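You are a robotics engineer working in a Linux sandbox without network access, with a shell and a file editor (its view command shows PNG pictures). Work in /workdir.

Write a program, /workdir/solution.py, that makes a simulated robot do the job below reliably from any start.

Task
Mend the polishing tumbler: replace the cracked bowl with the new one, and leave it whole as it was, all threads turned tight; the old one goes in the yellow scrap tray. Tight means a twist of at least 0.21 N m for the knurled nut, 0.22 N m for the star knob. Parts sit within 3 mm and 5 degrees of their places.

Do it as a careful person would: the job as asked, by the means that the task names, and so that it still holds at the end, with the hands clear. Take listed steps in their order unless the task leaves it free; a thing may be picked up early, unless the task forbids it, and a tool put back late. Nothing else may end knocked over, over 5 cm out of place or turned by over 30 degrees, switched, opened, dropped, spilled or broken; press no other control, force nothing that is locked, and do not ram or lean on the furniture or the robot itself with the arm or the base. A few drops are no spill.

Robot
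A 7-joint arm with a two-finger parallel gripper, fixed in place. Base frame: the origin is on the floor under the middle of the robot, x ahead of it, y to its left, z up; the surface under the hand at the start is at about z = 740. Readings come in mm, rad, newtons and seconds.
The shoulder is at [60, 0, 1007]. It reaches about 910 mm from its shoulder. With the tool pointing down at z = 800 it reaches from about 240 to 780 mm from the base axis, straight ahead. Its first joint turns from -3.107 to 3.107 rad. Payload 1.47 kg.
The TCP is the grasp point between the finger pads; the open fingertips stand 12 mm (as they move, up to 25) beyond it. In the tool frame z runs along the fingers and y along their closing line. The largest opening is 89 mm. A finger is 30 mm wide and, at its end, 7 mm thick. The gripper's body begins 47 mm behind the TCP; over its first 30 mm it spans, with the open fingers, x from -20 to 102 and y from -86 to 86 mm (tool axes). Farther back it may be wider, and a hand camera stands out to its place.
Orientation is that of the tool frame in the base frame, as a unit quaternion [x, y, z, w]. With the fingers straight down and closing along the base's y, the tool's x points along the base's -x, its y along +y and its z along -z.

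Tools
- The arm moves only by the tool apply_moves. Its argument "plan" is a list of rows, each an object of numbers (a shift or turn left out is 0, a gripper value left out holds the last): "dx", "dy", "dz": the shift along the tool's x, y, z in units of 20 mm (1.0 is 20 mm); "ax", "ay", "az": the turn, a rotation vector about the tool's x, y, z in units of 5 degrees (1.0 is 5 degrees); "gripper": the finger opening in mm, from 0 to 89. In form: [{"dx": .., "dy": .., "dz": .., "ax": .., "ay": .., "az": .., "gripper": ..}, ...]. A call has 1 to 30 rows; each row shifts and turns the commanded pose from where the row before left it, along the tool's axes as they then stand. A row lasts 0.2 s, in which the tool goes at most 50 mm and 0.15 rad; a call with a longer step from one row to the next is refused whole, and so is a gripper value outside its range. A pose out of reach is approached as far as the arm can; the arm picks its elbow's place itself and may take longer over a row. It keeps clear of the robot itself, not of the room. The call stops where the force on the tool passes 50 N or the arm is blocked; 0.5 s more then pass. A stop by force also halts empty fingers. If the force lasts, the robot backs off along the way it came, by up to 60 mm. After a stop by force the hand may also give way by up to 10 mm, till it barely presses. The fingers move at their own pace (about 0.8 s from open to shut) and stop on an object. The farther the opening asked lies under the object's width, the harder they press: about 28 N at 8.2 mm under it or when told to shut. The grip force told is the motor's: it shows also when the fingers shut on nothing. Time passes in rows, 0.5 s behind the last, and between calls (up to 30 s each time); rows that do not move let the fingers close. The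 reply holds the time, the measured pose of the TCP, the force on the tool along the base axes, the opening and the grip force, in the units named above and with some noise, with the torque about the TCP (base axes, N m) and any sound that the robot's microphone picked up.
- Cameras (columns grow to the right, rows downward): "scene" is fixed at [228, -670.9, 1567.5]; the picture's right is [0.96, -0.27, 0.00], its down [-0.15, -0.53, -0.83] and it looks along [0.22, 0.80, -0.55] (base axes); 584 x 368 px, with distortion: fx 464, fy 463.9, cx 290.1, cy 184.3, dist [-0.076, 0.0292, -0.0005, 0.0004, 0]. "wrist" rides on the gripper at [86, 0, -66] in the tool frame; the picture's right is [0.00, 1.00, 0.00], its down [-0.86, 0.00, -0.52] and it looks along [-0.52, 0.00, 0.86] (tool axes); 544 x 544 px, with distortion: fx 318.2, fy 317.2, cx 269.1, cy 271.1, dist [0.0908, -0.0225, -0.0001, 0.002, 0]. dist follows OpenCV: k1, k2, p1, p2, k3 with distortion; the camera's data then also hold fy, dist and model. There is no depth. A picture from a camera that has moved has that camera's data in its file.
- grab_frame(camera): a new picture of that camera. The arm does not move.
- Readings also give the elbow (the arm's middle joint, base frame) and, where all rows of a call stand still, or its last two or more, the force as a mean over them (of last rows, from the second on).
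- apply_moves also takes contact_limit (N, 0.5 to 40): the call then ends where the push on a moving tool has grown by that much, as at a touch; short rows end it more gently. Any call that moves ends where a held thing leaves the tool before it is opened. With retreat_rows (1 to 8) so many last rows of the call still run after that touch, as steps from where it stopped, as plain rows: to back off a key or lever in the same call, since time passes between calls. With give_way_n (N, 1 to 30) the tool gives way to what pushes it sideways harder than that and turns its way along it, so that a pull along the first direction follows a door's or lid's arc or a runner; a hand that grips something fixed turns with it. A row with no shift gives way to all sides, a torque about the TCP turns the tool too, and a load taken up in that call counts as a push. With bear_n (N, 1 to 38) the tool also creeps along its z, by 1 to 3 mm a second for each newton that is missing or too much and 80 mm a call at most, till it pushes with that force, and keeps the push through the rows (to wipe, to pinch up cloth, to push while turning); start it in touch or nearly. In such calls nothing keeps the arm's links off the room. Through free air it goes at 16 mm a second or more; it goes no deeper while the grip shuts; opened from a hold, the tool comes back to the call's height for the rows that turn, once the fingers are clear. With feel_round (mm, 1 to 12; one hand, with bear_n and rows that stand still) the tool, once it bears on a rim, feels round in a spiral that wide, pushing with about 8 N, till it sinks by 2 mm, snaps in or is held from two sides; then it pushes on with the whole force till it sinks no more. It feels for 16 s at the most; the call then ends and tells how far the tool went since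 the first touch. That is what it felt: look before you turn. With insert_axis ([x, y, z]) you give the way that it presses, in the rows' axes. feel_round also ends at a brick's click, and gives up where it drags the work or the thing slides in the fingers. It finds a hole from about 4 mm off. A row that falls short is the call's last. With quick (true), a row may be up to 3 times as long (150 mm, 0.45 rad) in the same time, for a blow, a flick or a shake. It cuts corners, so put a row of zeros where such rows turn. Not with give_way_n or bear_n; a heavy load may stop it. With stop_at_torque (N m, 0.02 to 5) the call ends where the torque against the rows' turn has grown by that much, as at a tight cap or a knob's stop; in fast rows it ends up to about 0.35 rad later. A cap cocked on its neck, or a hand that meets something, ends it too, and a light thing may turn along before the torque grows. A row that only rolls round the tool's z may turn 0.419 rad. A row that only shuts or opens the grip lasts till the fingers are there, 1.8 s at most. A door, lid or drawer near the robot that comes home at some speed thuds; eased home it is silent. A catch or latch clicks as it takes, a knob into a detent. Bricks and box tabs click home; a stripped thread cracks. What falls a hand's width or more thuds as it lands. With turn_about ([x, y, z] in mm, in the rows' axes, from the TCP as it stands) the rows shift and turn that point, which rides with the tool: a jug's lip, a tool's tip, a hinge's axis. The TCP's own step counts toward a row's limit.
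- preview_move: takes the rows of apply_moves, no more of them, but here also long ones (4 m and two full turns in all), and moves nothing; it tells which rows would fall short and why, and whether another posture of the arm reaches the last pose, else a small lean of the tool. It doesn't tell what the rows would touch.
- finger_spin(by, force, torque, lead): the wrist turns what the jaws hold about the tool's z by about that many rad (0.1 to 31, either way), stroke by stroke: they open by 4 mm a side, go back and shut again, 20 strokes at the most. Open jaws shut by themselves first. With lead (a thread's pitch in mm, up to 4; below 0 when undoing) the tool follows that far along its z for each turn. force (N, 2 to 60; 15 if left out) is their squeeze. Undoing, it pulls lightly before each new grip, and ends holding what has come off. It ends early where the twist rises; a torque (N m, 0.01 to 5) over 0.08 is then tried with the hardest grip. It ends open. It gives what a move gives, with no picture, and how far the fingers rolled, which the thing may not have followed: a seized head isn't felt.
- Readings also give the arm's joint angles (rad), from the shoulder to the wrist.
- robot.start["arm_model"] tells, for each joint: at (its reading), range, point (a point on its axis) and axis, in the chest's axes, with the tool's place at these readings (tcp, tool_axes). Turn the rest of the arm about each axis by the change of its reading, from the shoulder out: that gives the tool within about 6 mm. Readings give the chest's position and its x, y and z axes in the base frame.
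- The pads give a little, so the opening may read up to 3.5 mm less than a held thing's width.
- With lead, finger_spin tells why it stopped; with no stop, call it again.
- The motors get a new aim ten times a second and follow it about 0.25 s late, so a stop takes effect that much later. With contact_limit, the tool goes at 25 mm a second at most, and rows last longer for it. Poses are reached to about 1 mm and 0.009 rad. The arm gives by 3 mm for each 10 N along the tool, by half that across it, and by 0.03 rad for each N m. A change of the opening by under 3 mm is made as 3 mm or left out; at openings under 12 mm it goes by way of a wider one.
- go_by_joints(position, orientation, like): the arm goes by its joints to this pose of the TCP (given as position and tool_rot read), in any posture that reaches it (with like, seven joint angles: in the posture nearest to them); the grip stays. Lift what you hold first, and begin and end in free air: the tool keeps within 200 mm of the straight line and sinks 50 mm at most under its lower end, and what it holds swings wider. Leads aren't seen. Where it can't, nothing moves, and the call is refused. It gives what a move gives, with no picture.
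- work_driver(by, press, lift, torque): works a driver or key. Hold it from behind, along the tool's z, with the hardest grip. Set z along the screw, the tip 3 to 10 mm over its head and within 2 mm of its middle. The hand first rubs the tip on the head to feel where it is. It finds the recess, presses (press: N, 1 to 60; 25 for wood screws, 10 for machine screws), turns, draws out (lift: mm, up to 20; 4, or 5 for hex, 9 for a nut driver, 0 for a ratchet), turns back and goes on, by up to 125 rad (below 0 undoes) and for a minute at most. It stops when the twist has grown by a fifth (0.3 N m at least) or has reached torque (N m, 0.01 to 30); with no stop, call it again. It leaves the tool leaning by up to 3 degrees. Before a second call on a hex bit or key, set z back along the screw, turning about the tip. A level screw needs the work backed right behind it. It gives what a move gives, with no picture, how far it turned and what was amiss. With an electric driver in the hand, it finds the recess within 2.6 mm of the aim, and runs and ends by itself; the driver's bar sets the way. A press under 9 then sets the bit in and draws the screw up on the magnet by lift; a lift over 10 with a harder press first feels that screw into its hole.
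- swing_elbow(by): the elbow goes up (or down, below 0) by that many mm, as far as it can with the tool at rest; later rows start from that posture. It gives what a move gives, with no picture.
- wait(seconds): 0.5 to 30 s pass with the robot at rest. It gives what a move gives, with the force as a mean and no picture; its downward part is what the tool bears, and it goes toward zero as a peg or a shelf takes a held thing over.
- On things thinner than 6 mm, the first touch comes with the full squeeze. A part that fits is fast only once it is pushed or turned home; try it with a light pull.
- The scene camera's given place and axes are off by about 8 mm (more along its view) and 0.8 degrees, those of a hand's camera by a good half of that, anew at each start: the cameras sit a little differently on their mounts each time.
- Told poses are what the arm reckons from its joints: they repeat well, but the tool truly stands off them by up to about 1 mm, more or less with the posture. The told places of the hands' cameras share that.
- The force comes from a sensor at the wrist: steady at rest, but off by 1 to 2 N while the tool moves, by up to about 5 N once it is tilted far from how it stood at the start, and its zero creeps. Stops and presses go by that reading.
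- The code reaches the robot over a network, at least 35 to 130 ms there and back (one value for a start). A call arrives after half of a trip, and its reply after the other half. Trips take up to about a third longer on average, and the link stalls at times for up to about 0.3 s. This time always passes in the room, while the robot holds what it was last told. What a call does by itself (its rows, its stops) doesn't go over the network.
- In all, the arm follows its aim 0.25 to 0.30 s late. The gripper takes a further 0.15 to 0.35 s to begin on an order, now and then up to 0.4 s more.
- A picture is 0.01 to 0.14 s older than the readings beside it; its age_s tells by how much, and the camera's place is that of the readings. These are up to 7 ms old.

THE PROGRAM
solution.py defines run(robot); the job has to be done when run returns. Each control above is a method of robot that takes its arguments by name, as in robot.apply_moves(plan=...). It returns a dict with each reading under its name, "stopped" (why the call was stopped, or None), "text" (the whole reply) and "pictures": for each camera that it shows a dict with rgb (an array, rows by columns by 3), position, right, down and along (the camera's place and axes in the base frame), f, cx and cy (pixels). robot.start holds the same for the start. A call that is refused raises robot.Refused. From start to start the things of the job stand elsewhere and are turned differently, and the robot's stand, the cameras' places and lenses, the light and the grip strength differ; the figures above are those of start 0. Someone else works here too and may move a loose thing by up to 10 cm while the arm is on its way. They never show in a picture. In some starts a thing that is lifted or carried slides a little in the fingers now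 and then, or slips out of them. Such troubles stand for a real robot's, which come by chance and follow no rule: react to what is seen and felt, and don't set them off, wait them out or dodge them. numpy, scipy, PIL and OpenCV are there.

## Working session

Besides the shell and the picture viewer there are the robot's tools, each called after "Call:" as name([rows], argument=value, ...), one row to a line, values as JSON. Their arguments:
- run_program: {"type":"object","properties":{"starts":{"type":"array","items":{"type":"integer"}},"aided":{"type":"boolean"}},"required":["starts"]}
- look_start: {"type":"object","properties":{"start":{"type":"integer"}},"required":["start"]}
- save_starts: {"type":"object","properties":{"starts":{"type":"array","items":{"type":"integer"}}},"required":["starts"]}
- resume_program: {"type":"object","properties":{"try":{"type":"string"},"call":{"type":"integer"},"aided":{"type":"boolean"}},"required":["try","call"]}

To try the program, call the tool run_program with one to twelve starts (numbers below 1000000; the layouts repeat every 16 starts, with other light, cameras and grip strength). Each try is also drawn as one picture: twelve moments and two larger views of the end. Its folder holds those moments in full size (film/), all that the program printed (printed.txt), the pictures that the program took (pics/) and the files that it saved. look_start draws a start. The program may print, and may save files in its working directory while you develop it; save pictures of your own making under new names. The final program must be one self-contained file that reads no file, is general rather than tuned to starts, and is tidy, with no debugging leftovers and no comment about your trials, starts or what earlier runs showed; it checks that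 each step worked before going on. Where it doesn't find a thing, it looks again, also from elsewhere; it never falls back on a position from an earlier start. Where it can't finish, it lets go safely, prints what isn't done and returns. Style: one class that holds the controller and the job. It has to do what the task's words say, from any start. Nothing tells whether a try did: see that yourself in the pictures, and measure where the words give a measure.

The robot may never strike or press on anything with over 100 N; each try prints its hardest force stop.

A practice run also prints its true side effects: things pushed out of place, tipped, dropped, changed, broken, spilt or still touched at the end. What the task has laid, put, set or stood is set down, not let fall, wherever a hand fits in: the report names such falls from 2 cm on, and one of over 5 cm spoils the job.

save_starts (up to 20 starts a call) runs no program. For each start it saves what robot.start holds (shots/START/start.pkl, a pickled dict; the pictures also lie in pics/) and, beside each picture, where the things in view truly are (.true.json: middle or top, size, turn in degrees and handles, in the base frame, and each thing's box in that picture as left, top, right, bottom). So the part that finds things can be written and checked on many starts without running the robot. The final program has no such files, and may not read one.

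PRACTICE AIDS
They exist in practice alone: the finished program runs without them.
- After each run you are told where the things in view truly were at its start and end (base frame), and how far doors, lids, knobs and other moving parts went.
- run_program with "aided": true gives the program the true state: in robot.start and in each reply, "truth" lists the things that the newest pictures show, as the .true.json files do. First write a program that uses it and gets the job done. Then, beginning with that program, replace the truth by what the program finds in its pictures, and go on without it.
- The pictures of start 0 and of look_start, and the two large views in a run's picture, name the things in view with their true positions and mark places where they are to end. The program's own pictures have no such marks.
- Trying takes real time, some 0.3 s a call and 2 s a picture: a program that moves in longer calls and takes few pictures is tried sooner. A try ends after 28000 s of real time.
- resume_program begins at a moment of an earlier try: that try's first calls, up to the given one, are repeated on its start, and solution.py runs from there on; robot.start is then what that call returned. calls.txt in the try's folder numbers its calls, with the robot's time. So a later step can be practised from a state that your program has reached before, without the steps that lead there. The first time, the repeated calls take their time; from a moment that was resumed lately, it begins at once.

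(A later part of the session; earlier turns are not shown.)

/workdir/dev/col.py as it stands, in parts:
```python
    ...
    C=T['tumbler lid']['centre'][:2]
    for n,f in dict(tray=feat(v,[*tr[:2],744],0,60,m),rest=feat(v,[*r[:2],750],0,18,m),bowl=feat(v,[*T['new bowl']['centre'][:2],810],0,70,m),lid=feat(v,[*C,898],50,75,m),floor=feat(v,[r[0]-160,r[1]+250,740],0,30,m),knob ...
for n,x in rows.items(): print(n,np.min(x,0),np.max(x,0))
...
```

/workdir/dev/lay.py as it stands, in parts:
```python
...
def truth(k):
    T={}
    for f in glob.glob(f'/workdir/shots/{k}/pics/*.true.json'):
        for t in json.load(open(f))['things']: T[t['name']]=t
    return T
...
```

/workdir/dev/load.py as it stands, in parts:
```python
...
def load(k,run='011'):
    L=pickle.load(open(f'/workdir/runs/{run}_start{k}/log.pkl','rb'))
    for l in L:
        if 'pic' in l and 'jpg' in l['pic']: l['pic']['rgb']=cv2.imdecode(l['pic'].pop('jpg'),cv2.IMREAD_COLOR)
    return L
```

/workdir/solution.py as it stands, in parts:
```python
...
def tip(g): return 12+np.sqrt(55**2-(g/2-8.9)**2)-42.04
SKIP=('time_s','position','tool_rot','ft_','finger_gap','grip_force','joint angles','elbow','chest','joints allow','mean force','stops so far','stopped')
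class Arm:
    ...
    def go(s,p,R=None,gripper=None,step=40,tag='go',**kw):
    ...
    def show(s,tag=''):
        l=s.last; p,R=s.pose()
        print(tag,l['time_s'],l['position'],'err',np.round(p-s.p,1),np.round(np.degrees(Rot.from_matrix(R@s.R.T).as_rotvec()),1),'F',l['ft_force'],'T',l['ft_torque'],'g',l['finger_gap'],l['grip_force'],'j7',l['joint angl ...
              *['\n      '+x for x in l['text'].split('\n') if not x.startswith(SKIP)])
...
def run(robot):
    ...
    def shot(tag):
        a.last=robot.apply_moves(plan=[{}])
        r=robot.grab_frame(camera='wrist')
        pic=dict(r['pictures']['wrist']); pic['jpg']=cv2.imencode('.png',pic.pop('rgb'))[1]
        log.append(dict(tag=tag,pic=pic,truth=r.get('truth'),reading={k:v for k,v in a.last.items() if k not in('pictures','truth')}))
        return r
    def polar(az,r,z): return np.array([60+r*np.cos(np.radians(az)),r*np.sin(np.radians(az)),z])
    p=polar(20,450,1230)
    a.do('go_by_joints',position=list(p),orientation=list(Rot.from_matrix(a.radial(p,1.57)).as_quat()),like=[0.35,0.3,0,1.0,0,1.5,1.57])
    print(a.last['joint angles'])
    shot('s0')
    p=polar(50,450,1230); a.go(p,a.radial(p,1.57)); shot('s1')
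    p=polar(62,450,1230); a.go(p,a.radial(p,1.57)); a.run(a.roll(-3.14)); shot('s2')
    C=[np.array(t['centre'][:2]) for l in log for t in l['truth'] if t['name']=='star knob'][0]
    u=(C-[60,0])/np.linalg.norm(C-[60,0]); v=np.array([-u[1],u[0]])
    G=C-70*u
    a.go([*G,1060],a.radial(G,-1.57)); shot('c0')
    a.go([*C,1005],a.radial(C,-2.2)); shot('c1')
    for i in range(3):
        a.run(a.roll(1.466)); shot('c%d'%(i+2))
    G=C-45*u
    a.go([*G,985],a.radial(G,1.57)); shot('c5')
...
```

View /tmp/m.png

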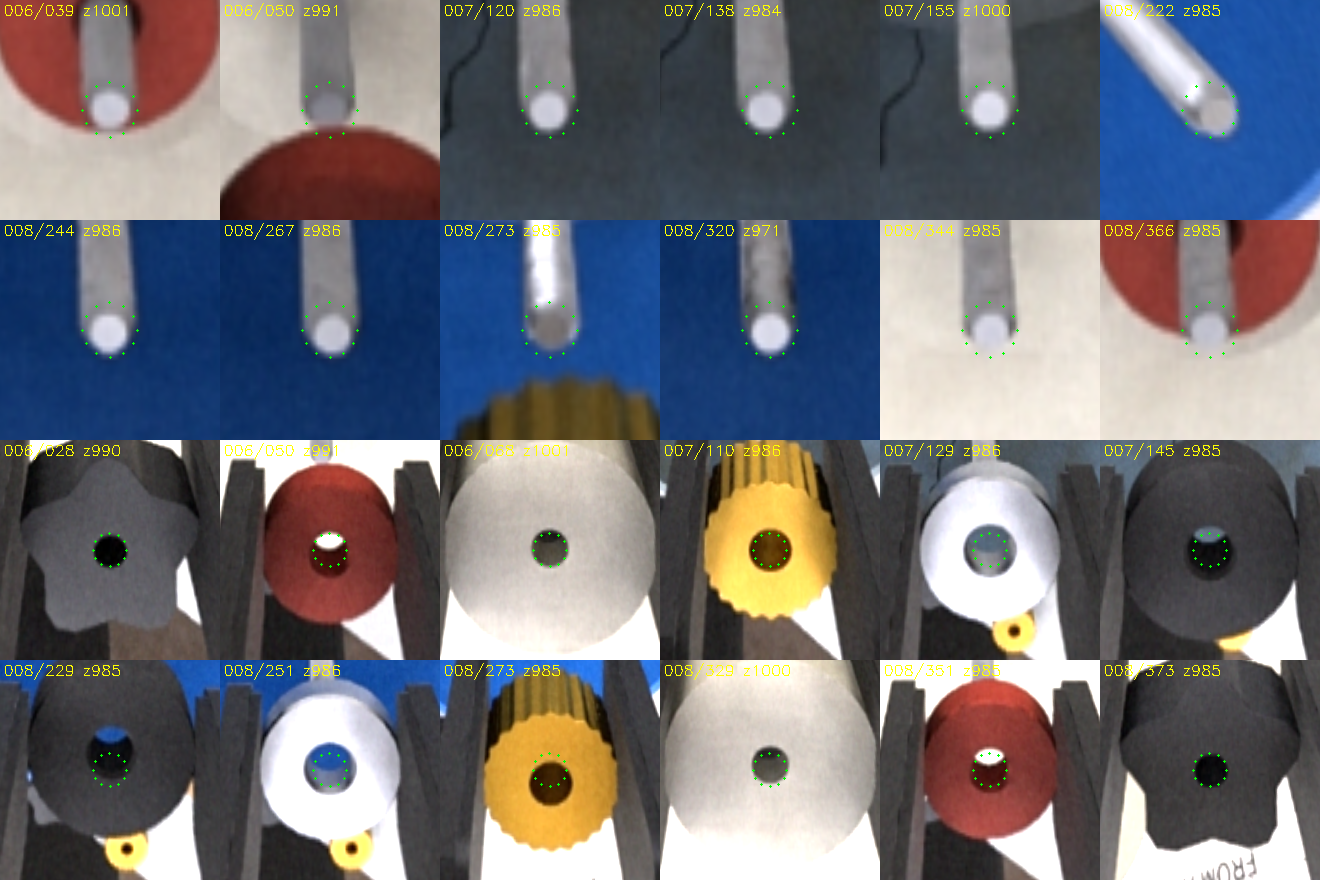

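```bash
cd /workdir/runs; sed -n '/^def run/,$p' 008_start0/solution.py | cut -c1-200; echo; sed -n '/^def run/,$p' 010_start0/solution.py | cut -c1-200 | head -30; head -3 011_start0/calls.txt | cut -c1-200
```

```text
def run(robot):
    a=Arm(robot)
    C=np.array([509,336.0])
    Y=a.radial(C,0)
    def probe(G,ztouch,offs,lim=2):
        for o in offs:
            g=G+np.array(o)
            a.go([*a.p[:2],ztouch+7],tag='  up'); a.go([*g,ztouch+5],tag='  over'); a.go([*g,ztouch-7],contact_limit=lim,tag='PROBE %s'%(o,))
        a.go([*a.p[:2],ztouch+7],tag='  up'); a.go([*G,ztouch+5],tag='  over')
    def screw(op,cl):
        for i in range(14):
            if i==0: rows=a.lift(-0.7)+a.roll(4.4)
            else: rows=[dict(gripper=op)]+a.lift(-0.7)+a.roll(-4.4)+[dict(gripper=cl)]; a.run(rows,'back'); rows=a.roll(4.4)
            r=a.run(rows,'in%d'%i,stop_at_torque=0.08)
            if r['stopped']: break
        else: raise RuntimeError('never tight')
        a.pic(names=['nut','knob'])
        for k in range(25):
            if a.j7()>2.3:
                a.run([dict(gripper=op)]+a.roll(-3)+[dict(gripper=cl)],'back')
            if a.last['ft_torque'][2]>0.33: break
            a.run(a.roll(0.06),'tight')
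        a.run([{},{},{}],'hold'); a.grip(op); a.pic(names=['nut','knob'])
    u=(C-[60,0])/np.linalg.norm(C-[60,0]); G=C-73.5*u
    probe(G,1023,[(1.5,0),(0,2.0),(-2.5,0),(3.5,0)])
    a.go([*G,890],contact_limit=4); a.pic(names=['new']); a.grip(26); a.go([*G,985]); a.pic(names=['new'])
    # rubber
    W=[388,155]
    a.go([*W,985],down(-90),gripper=48); a.go([*W,781.5]); a.grip(31); a.go([*W,985]); a.go([*C,985],Y); a.pic(names=['rubber'])
    probe(C,974.5,[(1.0,0),(0,2.0),(3,0)])
    a.go([*C,895],contact_limit=3); a.grip(48); a.go([*C,985]); a.pic(names=['rubber'])
    W=[389,108]
    a.go([*W,985],down(-90),gripper=42); a.go([*W,778.5]); a.grip(0); a.go([*W,985]); a.go([*C,985],Y); a.pic(names=['steel'])
    probe(C,971.5,[(1.0,0),(0,2.0),(3,0)])
    a.go([*C,895],contact_limit=3); a.grip(42); a.go([*C,985]); a.pic(names=['steel'])
    W=[321,161]
    a.go([*W,985],a.radial(W,0),gripper=42); a.go([*W,766]); a.grip(0); a.go([*W,985]); a.go([*C,985],a.radial(C,-2.2)); a.pic(names=['nut'])
    probe(C,972,[(1.0,0),(0,2.0),(3,0)])
    a.go([*C,905],contact_limit=3); a.pic(names=['nut'])
    screw(37,0)
    a.go([*C,1000])
    W=[345,380]
    a.go([*W,1000],a.radial(W,-1.3),gripper=60); a.go([*W,790]); a.go([*W,778.5],contact_limit=3); a.grip(0); a.go([*W,1000]); a.go([*C,1000],Y); a.pic(names=['lid'])
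    probe(C,984.5,[(1.0,0),(0,2.0),(3,0)])
    a.go([*C,920],contact_limit=4); a.grip(60); a.go([*C,985]); a.pic(names=['lid'])
    W=[388,60]
    a.go([*W,985],down(-90),gripper=42); a.go([*W,778.5]); a.grip(0); a.go([*W,985]); a.go([*C,985],Y); a.pic(names=['red'])
    probe(C,971.5,[(1.0,0),(0,2.0),(3,0)])
    a.go([*C,945],contact_limit=3); a.grip(42); a.go([*C,985]); a.pic(names=['red'])
    W=[321,220]
    a.go([*W,985],a.radial(W,0),gripper=50); a.go([*W,766.3]); a.grip(0); a.go([*W,985]); a.go([*C,985],a.radial(C,-2.2)); a.pic(names=['knob'])
    probe(C,972,[(1.0,0),(0,2.0),(3,0)])
    a.go([*C,955],contact_limit=3); a.pic(names=['knob'])
    screw(47,0)
    a.go([*C,1020]); a.pic(names=[''])

def run(robot):
    a=Arm(robot)
    C=np.array([509,336.0])
    nut=robot.start['time_s']>50
    Y=a.radial(C,0.0)
    op=37 if nut else 47
    nm=['nut'] if nut else ['knob']
    a.go([*C,1000],Y,gripper=op)
    a.go([*C,910.5 if nut else 957.5],Y)
    def curve(step,n,tag):
        out=[]
        for k in range(n):
            r=a.last=robot.apply_moves(plan=a.roll(step))
            out.append(r['ft_torque'][2])
            extra=[x for x in r['text'].split('\n') if not x.startswith(SKIP)]
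            if extra: print(k,extra)
        print(tag,out,'j7',a.j7(),r['finger_gap']); a.pic(names=nm)
    a.grip(0); a.pic(names=nm)
    curve(-0.07,14,'undo as found')
    a.do('finger_spin',by=3,force=25,torque=0.3,lead=1.0); print(a.last['text']); a.pic(names=nm)
    a.run(a.roll(-a.j7())); a.grip(0)
    curve(-0.07,12,'undo')
    a.run(a.roll(-0.3))
    for tq in (0.1,0.2,0.3,0.3):
        a.run(a.roll(1.2,0.06),'slow %g'%tq,stop_at_torque=tq); print(a.last['stopped']); a.pic(names=nm)
    a.run([dict(gripper=op)]+a.roll(-1-a.j7())+[dict(gripper=0)])
    curve(0.1,12,'over')
    curve(0.1,12,'over')
    a.grip(op)
1 5.0 s go_by_joints
2 5.8 s apply_moves
3 5.8 s grab_frame
```

```bash
cd /workdir/dev; cat > core.py <<'E'
"""Replaces the cracked bowl of a polishing tumbler.

Knob, fibre washer, lid, nut, steel washer and cushion come off the stud and are
laid aside, the cracked bowl goes in the scrap tray, the new one goes on, and the
parts go back in reverse order, with nut and knob turned tight.

Lengths are in mm and angles in rad. The hand's attitude is a roll (0: camera on
the side away from the robot) and a tilt about the fingers' closing line.
LookupError means that a part is not where it should be and has to be fetched
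anew; RuntimeError means that the job cannot go on.
"""
from types import SimpleNamespace

import cv2
import numpy as np
from scipy import ndimage
from scipy.optimize import least_squares
from scipy.spatial.transform import Rotation

UP = np.array([0.0, 0.0, 1.0])
SHOULDER = np.array([60.0, 0.0, 1007.0])
ARM_SPAN = 643.0            # shoulder to wrist, a little short of full stretch
WRIST_BACK = 247.0          # wrist behind the TCP ...
WRIST_ASIDE = 76.0          # ... and beside the tool's axis
PALM_BACK = 46.0
ROLL_LIMIT = 2.2
PITCH = 1.0
STROKE_RISE = PITCH * ROLL_LIMIT / np.pi
TIGHT = 0.30                # N m

# Heights are those over a bench at BENCH; a touch ties the arm's readings to them.
BENCH = 740.0
TRAY_FLOOR = BENCH + 4
REST_TOP = BENCH + 13
STUD_TOP = BENCH + 206
CRUISE = STUD_TOP + 50      # TCP height at which small parts clear the tumbler
BOWL_CRUISE = STUD_TOP + 88
RIM_GRIP = 73.0             # a bowl is held by its wall, this far from its axis

# seat: foot's height in the tumbler; hold: TCP over the foot; width: between the pads;
# rim, bore: (radius, height) of visible circles; face: ring (radii, height) with the
# colour tint (log red/green, log blue/green) and shade (log brightness), against the bench.
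PARTS = dict(
    knob=dict(name='star knob', seat=191, height=20, hold=26.5, width=37.5, thread=6.2,
              rim=(17.5, 20), bore=(3.3, 20), face=(5, 13, 20), tint=(0, .03), shade=(-1.7, -.45)),
    fibre=dict(name='fibre washer', seat=185, height=6, hold=25.6, width=27.5,
               rim=(14, 6), bore=(4, 6), face=(6, 12, 6), tint=(.75, -.12), shade=(-1.5, 0)),
    lid=dict(name='lid', seat=149, height=36, hold=38, width=42.5,
             rim=(78.05, 9), bore=(3.7, 36), face=(40, 72, 11), tint=(.03, -.07), shade=(-.2, .6)),
    nut=dict(name='knurled nut', seat=144, height=16, hold=26.5, width=27.2, thread=6.5,
             rim=(13.5, 16), bore=(4.2, 16), face=(6, 11, 16), tint=(.23, -.78), shade=(-1.2, .5)),
    steel=dict(name='steel washer', seat=139, height=5, hold=25.6, width=28.9,
               rim=(14.5, 5), bore=(5.2, 5), face=(7, 13, 5), tint=(0, .04), shade=(-.6, .7)),
    cushion=dict(name='rubber cushion', seat=131, height=8, hold=26.5, width=35.7, shut=30,
                 rim=(18, 8), bore=(4.6, 8), face=(7, 16, 8), tint=(0, .02), shade=(-1.9, -.55)),
    old=dict(name='cracked bowl', seat=85, height=70, hold=76, width=5.1, bowl=True,
             rim=(75.5, 70), bore=(4.6, 46), face=(20, 66, 70), tint=(-.14, .1), shade=(-1.4, 0)),
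    new=dict(name='new bowl', seat=85, height=70, hold=76, width=5.1, bowl=True,
             rim=(75.5, 70), bore=(4.6, 46), face=(20, 66, 70), tint=(-.65, .55), shade=(-1.5, 0)))
STACK = ('knob', 'fibre', 'lid', 'nut', 'steel', 'cushion')
TRAY = dict(size=(200, 200), z=BENCH + 22, tint=(.17, -.9), shade=(-1.0, .3))
REST = dict(size=(140, 44), z=BENCH + 9, tint=(.27, -.3), shade=(-1.1, -.1))
REST_SLOTS = (-48, 0, 48)

CELL = 3.0                  # of the bench's map, which is centred on the shoulder
MAP_HALF = 330
LEVELS = BENCH + np.array([30, 75, 115, 160, 210, 265])


class TumblerMender:
    """Holds the arm's controller, the vision, the map of the bench and the job."""

    def __init__(self, robot):
        self.robot = robot
        self.reading = robot.start
        self.datum = 0.0
        self.mount = np.zeros(6)
        self.bench_colour = None
        self.axis = self.tray = self.rest = self.held = None
        self.parts = {key: SimpleNamespace(**{**dict(
            key=key, thread=0, shut=0, bowl=False, at=None, booked=None, offset=None,
            on_stud=key != 'new'), **spec}) for key, spec in PARTS.items()}
        for part in self.parts.values():
            part.seat += BENCH
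        ticks = np.arange(-MAP_HALF, MAP_HALF + 1) * CELL
        self.cells = np.stack(np.meshgrid(ticks, ticks, indexing='ij'), -1) + SHOULDER[:2]
        self.bare = self.outside = None
        self.take_aim()

    # ------------------------------------------------------------------ geometry

    @staticmethod
    def bearing(point):
        return np.arctan2(point[..., 1] - SHOULDER[1], point[..., 0] - SHOULDER[0])

    @staticmethod
    def yaw(angle):
        return Rotation.from_rotvec(np.multiply.outer(angle, UP)).as_matrix()

    def attitude(self, point, roll, tilt):
        """The tool's axes, as columns, for one TCP position or many."""
        lean = np.diag([1.0, -1.0, -1.0]) @ Rotation.from_rotvec([0, tilt, 0]).as_matrix()
        return self.yaw(self.bearing(point) - roll) @ lean

    def stance(self):
        """Roll and tilt of the commanded pose."""
        heading = np.arctan2(self.frame[0, 1], -self.frame[1, 1])
        roll = (self.bearing(self.point) - heading + np.pi) % (2 * np.pi) - np.pi
        tilt = np.arcsin(self.frame[2, 0])
        return roll, tilt if abs(tilt) > 0.03 else 0.0

    def tcp_for(self, foot, offset, roll):
        """Where the TCP stands when a part, held with this offset, has its foot there."""
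        point = foot
        for _ in range(5):
            point = foot - self.yaw(self.bearing(point) - roll) @ offset
        return point

    def wrist(self, point, roll, tilt):
        along = self.attitude(point, roll, tilt)[..., 2]
        flange = point - WRIST_BACK * along
        inward = SHOULDER - flange
        inward -= along * np.sum(inward * along, -1, keepdims=True)
        return flange + WRIST_ASIDE * inward / np.linalg.norm(inward, axis=-1, keepdims=True)

    def spare_reach(self, point, roll, tilt):
        return ARM_SPAN - np.linalg.norm(self.wrist(point, roll, tilt) - SHOULDER, axis=-1)

    def within_reach(self, point, roll, tilt):
        """The point, drawn toward the robot as far as it has to be."""
        point = np.array(point, float)
        outward = self.yaw(self.bearing(point))[:, 0]
        for _ in range(6):
            point += outward * min(0.0, self.spare_reach(point, roll, tilt))
        return point

    @staticmethod
    def fingertip(gap):
        """How far the fingertips stand beyond the TCP."""
        return np.sqrt(55 ** 2 - (gap / 2 - 8.9) ** 2) - 30.04

    # ----------------------------------------------------------------------- arm

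    def pose(self):
        return (np.array(self.reading['position']) - self.datum * UP,
                Rotation.from_quat(self.reading['tool_rot']).as_matrix())

    def take_aim(self):
        self.point, self.frame = self.pose()

    def row(self, point=None, frame=None):
        """The row that takes the commanded pose to the given one."""
        point = self.point if point is None else point
        frame = self.frame if frame is None else frame
        shift = self.frame.T @ (point - self.point) / 20
        turn = Rotation.from_matrix(self.frame.T @ frame).as_rotvec(degrees=True) / 5
        self.point, self.frame = point, frame
        return dict(zip(('dx', 'dy', 'dz', 'ax', 'ay', 'az'), map(float, (*shift, *turn))))

    def rows_to(self, point, roll, tilt, step=40.0):
        start, (roll0, tilt0) = self.point, self.stance()
        point = np.array(point, float)
        swing = abs(self.bearing(point) - roll - self.bearing(start) + roll0) + abs(tilt - tilt0)
        count = int(max(np.linalg.norm(point - start) / step, swing / 0.12)) + 1
        rows = []
        for share in np.arange(1, count + 1) / count:
            way = (roll0 + share * (roll - roll0), tilt0 + share * (tilt - tilt0))
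            via = self.within_reach(start + share * (point - start), *way)
            rows.append(self.row(via, self.attitude(via, *way)))
        return rows

    def rows_up(self, rise):
        count = int(abs(rise) / 40) + 1
        return [self.row(self.point + rise / count * UP) for _ in range(count)]

    def rows_roll(self, angle, pace=0.4):
        count = int(np.ceil(abs(angle) / pace - 1e-6))
        self.frame = self.frame @ self.yaw(angle)
        return [dict(az=float(np.degrees(angle / count) / 5)) for _ in range(count)]

    def send(self, rows, **limits):
        """Runs the rows; tells why they were stopped, or None."""
        for first in range(0, len(rows), 30):
            self.reading = self.robot.apply_moves(plan=rows[first:first + 30], **limits)
            stopped = self.reading['stopped']
            if not stopped and np.linalg.norm(self.pose()[0] - self.point) > 12:
                stopped = 'the arm fell short'
            if stopped:
                self.take_aim()
                return stopped
        return None

    def move(self, rows):
        """A move that nothing should stop."""
        stopped = self.send(rows)
        self.check_hold()
        if stopped:
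            raise RuntimeError('a move was stopped: ' + stopped)

    def feel(self, z, force=3.0):
        """Goes straight up or down to a height, gently; tells whether it touched something."""
        line, frame = self.point[:2], self.frame
        stopped = self.send(self.rows_up(z - self.point[2]), contact_limit=force)
        self.check_hold()
        if stopped:
            self.point, self.frame = np.append(line, self.point[2]), frame
        return bool(stopped)

    def grip(self, opening):
        self.send([dict(gripper=float(opening))])

    def anchor(self, point, roll, tilt, like=None):
        """Goes to a pose by the joints, which also ties the commanded pose down exactly."""
        point = np.array(point, float)
        frame = self.attitude(point, roll, tilt)
        self.reading = self.robot.go_by_joints(
            position=list(point + self.datum * UP), like=like or self.reading['joint angles'],
            orientation=list(Rotation.from_matrix(frame).as_quat()))
        self.point, self.frame = point, frame
        self.check_hold()
        if self.reading['stopped']:
            self.take_aim()
            raise RuntimeError('a move was stopped: ' + self.reading['stopped'])

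    def travel(self, point, roll, tilt=0.0):
        """Up, across above everything on the bench, and down to the point."""
        level = max(BOWL_CRUISE if self.held and self.held.bowl else CRUISE, point[2])
        rows = []
        if self.point[2] < level - 1:
            rows += self.rows_to([*self.point[:2], level], *self.stance()) + [{}]
        if not self.held and not self.stance()[1] and abs(roll - self.stance()[0]) > 1:
            rows += self.rows_roll(roll - self.stance()[0])
        rows += self.rows_to([*point[:2], level], roll, tilt)
        if point[2] < level:
            rows += [{}] + self.rows_to(point, roll, tilt)
        self.move(rows)

    def holds(self, part):
        return -3.0 < self.reading['finger_gap'] - part.width < 2.5

    def check_hold(self):
        part = self.held
        if part and ('left the tool' in (self.reading['stopped'] or '') or not self.holds(part)):
            self.held, part.at = None, self.pose()[0] * [1, 1, 0] + BENCH * UP
            raise LookupError(f'the {part.name} slipped from the fingers')

    # -------------------------------------------------------------------- camera

    def look(self):
        picture = self.robot.grab_frame(camera='wrist')['pictures']['wrist']
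        left, _, right = np.linalg.svd(np.array([picture[k] for k in ('right', 'down', 'along')]).T)
        rgb = np.asarray(picture['rgb'], np.float32)
        return SimpleNamespace(
            place=np.array(picture['position'], float), axes=left @ right, rgb=rgb,
            log=np.log(cv2.GaussianBlur(rgb, (0, 0), 0.7) + 12),
            lens=np.array([[picture['f'], 0, picture['cx']],
                           [0, picture.get('fy', picture['f']), picture['cy']], [0, 0, 1]]),
            dist=np.array(picture.get('dist', np.zeros(5)), float))

    def camera(self, view, mount=None):
        """The camera's place and axes, corrected for how it sits on its mount."""
        mount = self.mount if mount is None else mount
        return (view.place + view.axes @ mount[:3],
                view.axes @ Rotation.from_rotvec(mount[3:]).as_matrix())

    def project(self, view, points):
        place, axes = self.camera(view)
        local = (points - place) @ axes
        x, y = (np.clip(local[..., k] / np.maximum(local[..., 2], 1e-3), -1.3, 1.3) for k in (0, 1))
        k1, k2, p1, p2, k3 = view.dist
        rr = x * x + y * y
        gain = 1 + rr * (k1 + rr * (k2 + rr * k3))
        flat = np.stack([x * gain + 2 * p1 * x * y + p2 * (rr + 2 * x * x),
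                         y * gain + 2 * p2 * x * y + p1 * (rr + 2 * y * y)], -1)
        return (flat * view.lens.diagonal()[:2] + view.lens[:2, 2]).astype(np.float32)

    def sample(self, view, image, points):
        """The image's values at a 2-D array of points in space; NaN outside the picture."""
        return cv2.remap(image, self.project(view, points), None, cv2.INTER_LINEAR,
                         borderMode=cv2.BORDER_CONSTANT, borderValue=(np.nan,) * 3)

    def plane(self, view, grid, z):
        """Log colours of the picture on a level grid."""
        return self.sample(view, view.log, np.dstack([grid, np.full(grid.shape[:2], z)]))

    def meet(self, view, rays, z, mount=None):
        place, axes = self.camera(view, mount)
        rays = rays @ axes.T
        return place[:2] + rays[:, :2] * ((z - place[2]) / rays[:, 2:])

    def pixel_size(self, view, point):
        place, axes = self.camera(view)
        return max((point - place) @ axes[:, 2], 50.0) / view.lens[0, 0]

    # -------------------------------------------------------------------- vision

    def tones(self, colours):
        """Shade and the two tints of log colours, against the bench."""
        red, green, blue = np.moveaxis(colours - self.bench_colour, -1, 0)
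        return (red + green + blue) / 3, red - green, blue - green

    def matches(self, colours, tint, shade):
        level, red, blue = self.tones(colours)
        slack = 0.07 + 0.33 * np.hypot(*tint)
        return (np.hypot(red - tint[0], blue - tint[1]) < slack) & (shade[0] < level) & (level < shade[1])

    @staticmethod
    def ring_mean(image, inner, outer, weight=None):
        reach = int(outer + 2)
        u, v = np.mgrid[-reach:reach + 1, -reach:reach + 1]
        kernel = np.clip(np.minimum(np.hypot(u, v) - inner, outer - np.hypot(u, v)) + 1, 0, 1)
        kernel = kernel / kernel.sum() * (weight(2 * np.arctan2(v, u)) if weight else 1)
        return cv2.filter2D(image.astype(np.float32), -1, kernel.astype(np.float32),
                            borderType=cv2.BORDER_CONSTANT)

    def ring_score(self, colours, radius):
        """For each cell, how well edges follow a circle of that many cells round it (to 1)."""
        du, dv = (np.nan_to_num(d) for d in np.gradient(colours, axis=(0, 1)))
        uu, uv, vv = (du * du).sum(2), (du * dv).sum(2), (dv * dv).sum(2)
        norm = uu + vv + 0.02 ** 2
        return (self.ring_mean((uu - vv) / norm, radius, radius, np.cos)
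                + self.ring_mean(2 * uv / norm, radius, radius, np.sin))

    @staticmethod
    def grid(centre, half, step):
        ticks = np.arange(-int(half / step), int(half / step) + 1) * step
        return np.stack(np.meshgrid(ticks, ticks, indexing='ij'), -1) + centre[:2]

    def outline(self, view, centre, radius, slack, count=48):
        """Viewing rays through the strongest edge near a level circle, all the way round."""
        step = self.pixel_size(view, centre) / 3
        radii = radius + np.arange(-int(slack / step) - 7, int(slack / step) + 8) * step
        spokes = self.yaw(np.linspace(0, 2 * np.pi, count, endpoint=False))[..., 0]
        colours = self.sample(view, view.rgb, centre + radii[None, :, None] * spokes[:, None])
        edge = np.linalg.norm(ndimage.gaussian_filter1d(colours, 2.0, axis=1, order=1), axis=2)
        seen = np.isfinite(edge).all(1)
        peak = np.nan_to_num(edge[:, 6:-6]).argmax(1) + 6
        before, top, after = (edge[np.arange(count), peak + k] for k in (-1, 0, 1))
        good = seen & (top > before) & (top > after) & (top > 0.5)
        if not good.any():
            return np.zeros((0, 3))
        found = radii[peak] + step / 2 * (before - after) / np.minimum(before - 2 * top + after, -1e-9)
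        pixels = self.project(view, (centre + found[:, None] * spokes)[good])
        flat = cv2.undistortPoints(pixels[:, None].astype(float), view.lens, view.dist)[:, 0]
        return np.column_stack([flat, np.ones(len(flat))])

    def refine(self, view, foot, circles):
        """Fits concentric level circles, each (radius, height), to the edges near them."""
        slack = 2.0 * self.pixel_size(view, foot)
        edges = [(radius, self.meet(view, self.outline(view, foot + rise * UP, radius, slack), foot[2] + rise))
                 for radius, rise in circles]
        if sum(len(points) for _, points in edges) < 10:
            return foot

        def misfit(centre):
            return np.concatenate([np.linalg.norm(points - centre, axis=1) - radius for radius, points in edges])
        return np.append(least_squares(misfit, foot[:2], loss='cauchy', f_scale=slack / 4).x, foot[2])

    def circle(self, view, centre, radius, reach):
        """The best level circle of that radius near a place, and its score."""
        step = max(0.6 * self.pixel_size(view, centre), radius / 80)
        grid = self.grid(centre, radius + reach + 3 * step, step)
        score = self.ring_score(self.plane(view, grid, centre[2]), radius / step)
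        score[np.linalg.norm(grid - centre[:2], axis=2) > reach] = -1
        best = np.unravel_index(score.argmax(), score.shape)
        return self.refine(view, np.append(grid[best], centre[2]), [(radius, 0)]), score[best]

    def spot(self, view, part, foot, reach):
        """Looks for a level part within reach of a place: its foot and a score, or None."""
        big = part.rim[0] > 40
        step = max(0.7 * self.pixel_size(view, foot), part.rim[0] / 60, reach / 400)
        grid = self.grid(foot, part.rim[0] + reach + 4 * step, step)
        colours = self.plane(view, grid, foot[2] + part.face[2])
        span = part.face[0] / step, part.face[1] / step
        seen = self.ring_mean(np.isfinite(colours[..., 0]), *span)
        face = self.ring_mean(self.matches(colours, part.tint, part.shade), *span) / np.maximum(seen, 0.5)
        circles = [part.rim] if big else [part.bore] if part.key == 'knob' else [part.rim, part.bore]
        rings = np.mean([self.ring_score(self.plane(view, grid, foot[2] + rise), radius / step)
                         for radius, rise in circles], 0)
        score = np.where((np.linalg.norm(grid - foot[:2], axis=2) <= reach) & (face > 0.5), rings * face, 0)
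        best = np.unravel_index(score.argmax(), score.shape)
        if score[best] < (0.2 if big else 0.3):
            return None
        return SimpleNamespace(foot=self.refine(view, np.append(grid[best], foot[2]), circles), score=score[best])

    def spot_best(self, views, part, foot, reach):
        finds = [find for find in (self.spot(view, part, foot, reach) for view in views) if find]
        return max(finds, key=lambda find: find.score).foot if finds else None

    def find_box(self, views, kind):
        """The flat rectangle of a colour and size: its centre and long direction, or None."""
        best, least = None, 30.0
        for view in views:
            mask = self.matches(self.plane(view, self.cells, kind['z']), kind['tint'], kind['shade'])
            mask = ndimage.binary_opening(ndimage.binary_closing(mask, iterations=2), iterations=2)
            labels, count = ndimage.label(mask)
            for label in range(1, count + 1):
                corners = cv2.boxPoints(cv2.minAreaRect(self.cells[labels == label].astype(np.float32)))
                short, long = sorted((corners[1] - corners[0], corners[2] - corners[1]), key=np.linalg.norm)
                error = np.abs(np.linalg.norm([long, short], axis=1) + CELL - kind['size']).sum()
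                if error < least:
                    best, least = SimpleNamespace(centre=corners.mean(0).astype(float), size=kind['size'],
                                                  along=long / np.linalg.norm(long)), error
        return best

    # ----------------------------------------------------------------------- map

    def disc(self, centre, radius):
        return np.linalg.norm(self.cells - centre[:2], axis=2) < radius

    def box(self, box, margin=0.0):
        local = (self.cells - box.centre) @ np.array([box.along, [-box.along[1], box.along[0]]]).T
        return (np.abs(local) < np.array(box.size) / 2 + margin).all(2)

    def hidden_by(self, view, centre, radius, top):
        """The bench cells that an upright cylinder hides from a view."""
        place = self.camera(view)[0]
        sight = (place[:2] - self.cells) * (top - BENCH) / (place[2] - BENCH)
        share = np.clip(np.sum((centre[:2] - self.cells) * sight, 2) / (np.sum(sight * sight, 2) + 1e-9), 0, 1)
        return np.linalg.norm(self.cells + share[..., None] * sight - centre[:2], axis=2) < radius

    def map_bench(self, views):
        """Marks where the bench is bare (or bears a known thing), and the air in front of it."""
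        standing = [(self.axis, 78, STUD_TOP - 45), (self.axis, 22, STUD_TOP + 5)] + [
            (part.at, part.rim[0], part.at[2] + part.height)
            for part in self.parts.values() if not part.on_stud and part is not self.held]
        known = np.any([self.disc(centre, radius + 14) for centre, radius, _ in standing]
                       + [self.box(box, 14) for box in (self.tray, self.rest) if box], 0)
        beside = ndimage.binary_dilation(known, iterations=5) & ~known
        votes = np.zeros(known.shape)
        for view in views:
            colours = self.plane(view, self.cells, BENCH)
            rows = self.project(view, np.dstack([self.cells, np.full(known.shape, BENCH)]))[..., 1]
            seen = np.isfinite(colours[..., 0]) & (rows < 0.56 * len(view.rgb)) & ~known
            for centre, radius, top in standing:
                seen &= ~self.hidden_by(view, centre, radius + 8, top)
            level, red, blue = self.tones(ndimage.gaussian_filter(colours, (0.7, 0.7, 0)))
            plain = (seen & (np.hypot(*np.gradient(level)) < 0.03) & (np.hypot(red, blue) < 0.06)
                     & (-0.5 < level) & (level < 0.3))
            labels = ndimage.label(ndimage.binary_opening(plain))[0]
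            touching = np.bincount(labels[beside], minlength=labels.max() + 1) > 15
            votes += np.where(touching[labels] & (labels > 0), 1, -1) * seen
        self.bare = ndimage.binary_closing((votes > 0) | known, iterations=2)
        sector = np.round(np.degrees(self.bearing(self.cells)) * 2).astype(int) + 360
        distance = np.linalg.norm(self.cells - SHOULDER[:2], axis=2)
        nearest = np.full(721, np.inf)
        np.minimum.at(nearest, sector[self.bare], distance[self.bare])
        self.outside = ~self.bare & (distance < ndimage.maximum_filter1d(nearest, 3)[sector])

    def heights(self, but):
        """Heights of all that stands on the bench but one part; strange things count as slopes."""
        strange = ~self.bare & ~self.outside
        top = np.where(strange, LEVELS[0] + 1.8 * CELL * ndimage.distance_transform_edt(strange), BENCH)
        things = [(self.box(self.tray), LEVELS[0]), (self.disc(self.axis, 76), LEVELS[3]),
                  (self.disc(self.axis, 6), LEVELS[4])]
        for part in self.parts.values():
            place = part.booked if part.on_stud else part.at
            if place is not None and part is not but:
                things.append((self.disc(place, part.rim[0] + 1), LEVELS[1 if part.bowl else 0]))
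        for mask, level in things:
            top[mask] = np.maximum(top[mask], level)
        return top

    def distances(self, mask):
        return CELL * cv2.distanceTransform((~mask).astype(np.uint8), cv2.DIST_L2, cv2.DIST_MASK_PRECISE)

    def read(self, field, points):
        index = np.clip(np.rint((points[..., :2] - SHOULDER[:2]) / CELL).astype(int) + MAP_HALF, 0, 2 * MAP_HALF)
        return field[index[..., 0], index[..., 1]]

    def hand_room(self, fields, point, roll, tilt, opening):
        """Least distance of hand, camera and forearm from things, for each TCP position."""
        half = opening / 2
        shape = np.array([(x, side * y, z) for side in (-1, 1) for x, y, z in (
            (-15, half + 7, 24), (15, half + 7, 24), (0, half + 7, 24), (-15, half, 24), (15, half, 24),
            (-18, half + 28, -12), (18, half + 28, -12), (-25, half + 45, -47), (25, half + 45, -47),
            (60, 30, -47), (105, 25, -47), (-40, 30, -80))])
        hand = point[:, None] + shape @ self.attitude(point, roll, tilt).transpose(0, 2, 1)
        wrist = self.wrist(point, roll, tilt)
        flange = point - WRIST_BACK * self.attitude(point, roll, tilt)[..., 2]
        arm = np.stack([(point + flange) / 2, flange, wrist]
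                       + [wrist + share * (SHOULDER + 150 * UP - wrist) for share in (0.1, 0.2)], 1)

        def room(points):
            return np.min([np.hypot(self.read(field, points), np.maximum(points[..., 2] - level, 0))
                           for level, field in zip(LEVELS, fields)], axis=(0, 2))
        return np.minimum(room(hand), room(arm) - 50)

    def choose(self, part, feet, offsets, tilts, merit=0.0, rolls=np.linspace(-2.1, 2.1, 29)):
        """The place, among some, and the hand's stance that leave the most room for a part there."""
        top = self.heights(part)
        fields = [self.distances(top >= level) for level in LEVELS]
        feet, best = np.atleast_2d(feet), None
        for tilt in tilts:
            for offset in offsets:
                for roll in rolls:
                    point = self.tcp_for(feet, offset, roll)
                    high = point + UP * (170 if part.key == 'lid' else 20)
                    reach = np.minimum(self.spare_reach(point, roll, tilt), self.spare_reach(high, roll, tilt))
                    room = self.hand_room(fields, point, roll, tilt, self.opening(part))
                    score = np.where((reach > 0) & (room > 1), merit + np.minimum(room, 20)
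                                     + 0.3 * np.minimum(reach, 10) - 45 * tilt - abs(roll), -np.inf)
                    k = score.argmax()
                    if np.isfinite(score[k]) and (best is None or score[k] > best.score):
                        best = SimpleNamespace(score=score[k], foot=feet[k].copy(), point=point[k],
                                               roll=roll, tilt=tilt, offset=offset)
        return best

    def choose_berth(self, part, offset, tilts):
        """Where to lay a part aside: a washer on the rest if it can be, else on the bare bench."""
        taken = self.heights(part) > BENCH
        if self.rest and part.height < 10:
            feet = np.array([[*(self.rest.centre + slot * self.rest.along), REST_TOP] for slot in REST_SLOTS])
            feet = feet[self.read(self.distances(taken), feet) > part.rim[0] + 6]
            berth = len(feet) and self.choose(part, feet, [offset], tilts)
            if berth:
                return berth
        if self.rest:
            taken |= self.box(self.rest)
        room = np.minimum(self.distances(taken) - part.rim[0], self.distances(self.outside) - min(part.rim[0] + 15, 45))
        away = np.linalg.norm(self.cells - self.axis, axis=2)
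        merit = 1.5 * np.minimum(room, 22) + 0.1 * np.minimum(self.distances(self.outside), 90) - 0.02 * away
        usable = (room > 3) & (np.linalg.norm(self.cells - SHOULDER[:2], axis=2) < 760)
        sparse = np.s_[::2, ::2] if part.key == 'lid' else np.s_[::4, ::4]
        places, merit = self.cells[sparse][usable[sparse]], merit[sparse][usable[sparse]]
        berth = len(places) and self.choose(part, np.column_stack([places, np.full(len(places), BENCH)]),
                                            [offset], tilts, merit, np.linspace(-2.1, 2.1, 15))
        if not berth:
            raise RuntimeError(f'there is no room for the {part.name}')
        return berth

    # -------------------------------------------------------------------- survey

    def overview(self, bearings):
        views = []
        self.grip(89)
        for angle in np.radians(bearings):
            self.travel(np.append(SHOULDER[:2] + 490 * self.yaw(angle)[:2, 0], BENCH + 490), 0.0, 0.3)
            views.append(self.look())
        return views

    def survey(self):
        """Finds tumbler, tray, rest and new bowl, calibrates the camera and maps the bench."""
        lid, new = self.parts['lid'], self.parts['new']
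        self.send(self.rows_up(np.clip(BENCH + 400 - self.point[2], 0, 150)), contact_limit=15)
        self.anchor(np.append(SHOULDER[:2] + 490 * self.yaw(np.radians(58))[:2, 0], BENCH + 490),
                    0.0, 0.3, like=[1.0, 0.1, 0.0, 1.2, 0.0, 1.6, 0.0])
        views = []
        for bearings in ((58, 35, 12), (-15, -45), (45, 80)):
            views += self.overview(bearings)
            upper = np.concatenate([view.log[:len(view.log) // 2:4, ::4].reshape(-1, 3) for view in views])
            grey = upper[np.ptp(upper, axis=1) < 0.2]
            self.bench_colour = np.median(grey[grey.mean(1) > np.percentile(grey.mean(1), 50)], axis=0)
            self.tray = self.find_box(views, TRAY)
            if not self.tray:
                continue
            border = self.box(self.tray, 45) & ~self.box(self.tray, 25)
            self.bench_colour = np.nanmedian([self.plane(view, self.cells, BENCH)[border] for view in views], (0, 1))
            tumbler = self.spot_best(views, lid, np.append(self.tray.centre, lid.seat), 500)
            new.at = self.spot_best(views, new, np.append(self.tray.centre, BENCH), 700)
            if tumbler is not None and new.at is not None:
                break
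        else:
            raise RuntimeError('the tumbler, the new bowl and the tray were not all found')
        self.axis = tumbler[:2]
        self.calibrate()
        self.tray, self.rest = self.find_box(views, TRAY) or self.tray, self.find_box(views, REST)
        closer = self.spot_best(views, new, new.at, 40)
        new.at = new.at if closer is None else closer
        self.map_bench(views)

    def calibrate(self):
        """Fits the camera's mount and the stud's axis to the lid's rim, seen from all round."""
        lid, knob = self.parts['lid'], self.parts['knob']
        radius, height = lid.rim[0], lid.seat + lid.rim[1]
        views, rims = [], []
        for inward, rise, roll in ((70, 60, 0.0), (0, 9, -2.2), (0, 9, -0.75), (0, 9, 0.75), (40, -5, 1.5), (0, 9, 2.2)):
            place = self.axis - inward * self.yaw(self.bearing(self.axis))[:2, 0]
            self.travel(np.append(place, CRUISE + rise), roll)
            view = self.look()
            centre, score = max((self.circle(view, np.append(self.axis, height + error), radius, 35)
                                 for error in range(-16, 17, 4)), key=lambda found: found[1])
            if score > 0.45:
                views.append(view)
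                rims.append(self.outline(view, centre, radius, 2.5, 90))
        if len(views) < 5:
            raise LookupError('the tumbler is not where it was')

        def misfit(x):
            mount = np.append(x[:3], x[3:6] / 100)
            return np.concatenate([x[:6] * np.repeat([0.01, 0.05], 3)] + [
                np.linalg.norm(self.meet(view, rays, height, mount) - x[6:], axis=1) - radius
                for view, rays in zip(views, rims)])
        fit = least_squares(misfit, np.append(np.zeros(6), self.axis), loss='soft_l1', f_scale=0.5)
        fit = least_squares(misfit, fit.x, loss='cauchy', f_scale=0.2)
        if np.median(np.abs(fit.fun)) > 0.4:
            raise LookupError('the views of the tumbler disagree')
        self.mount, self.axis = np.append(fit.x[:3], fit.x[3:6] / 100), fit.x[6:]
        top = knob.seat + knob.height + self.fingertip(20)
        self.move([dict(gripper=20.0)] + self.rows_to([*self.axis, top + 18], ROLL_LIMIT, 0.0))
        if not self.feel(top - 15):
            raise LookupError('the knob was not felt')
        self.datum += self.point[2] - top + 0.3
        self.point[2] = top - 0.3
        self.move(self.rows_up(CRUISE - top))

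    # ------------------------------------------------------------------ handling

    @staticmethod
    def opening(part):
        return part.width + (27 if part.bowl else 18 if part.key == 'lid' else 12)

    def offsets(self, part, lowest=BENCH):
        """The ways to hold a part: its foot from the TCP, along the hand's level axes."""
        hold = max(part.hold, lowest - part.seat)
        return [np.array([0.0, aside, -hold]) for aside in ((RIM_GRIP, -RIM_GRIP) if part.bowl else (0.0,))]

    def hand_to_bench(self):
        """The measured TCP and the hand's level axes."""
        point, frame = self.pose()
        return point, self.yaw(np.arctan2(frame[0, 1], -frame[1, 1]))

    def follow_stud(self, view):
        """Keeps the axis up to date from the stud's tip."""
        tip, score = self.circle(view, np.append(self.axis, STUD_TOP), 2.0, 2.5)
        if score > 0.5:
            self.axis = tip[:2]
        return score > 0.5

    def find_tumbler(self, view):
        """Checks by the lid's or bowl's rim that the tumbler stands where it did."""
        top = next((part for part in map(self.parts.get, ('lid', 'old', 'new')) if part.on_stud), None)
        if top is None:
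            return True
        found = self.spot(view, top, np.append(self.axis, top.seat), 120)
        if found and np.linalg.norm(found.foot[:2] - self.axis) < 3:
            return True
        if found:
            self.axis = found.foot[:2]
        return False

    def over_stud(self, roll, z=CRUISE):
        """Brings the hand over the stud, and gives the view from there."""
        for attempt in range(4):
            self.travel(np.append(self.axis, z if attempt != 1 else z + 80), roll)
            view = self.look()
            if self.find_tumbler(view) and attempt != 1:
                self.follow_stud(view)
                return view
        raise RuntimeError('the tumbler was lost from sight')

    def close_on(self, part, offset):
        self.grip(part.shut)
        if not self.holds(part):
            self.grip(self.opening(part))
            raise LookupError(f'the {part.name} was missed')
        self.held, part.offset = part, offset

    def let_go(self, part):
        self.held = None
        self.grip(self.opening(part))

    def unscrew(self, part):
        """Turns the held nut or knob, stroke by stroke, till a light pull finds it free."""
        self.held = None
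        rows = self.rows_roll(-0.4, 0.1) + self.rows_roll(0.4 - 2 * ROLL_LIMIT)
        for _ in range(16):
            self.move(rows + self.rows_up(4.2) + [{}])
            if not self.holds(part):
                raise LookupError(f'the {part.name} was missed')
            if self.reading['ft_force'][2] > self.idle_force - 2.0:
                self.held, back = part, self.point[2]
                if not self.feel(back + 8, 5.0):
                    return
                self.held = None
                self.move(self.rows_up(back - self.point[2]))
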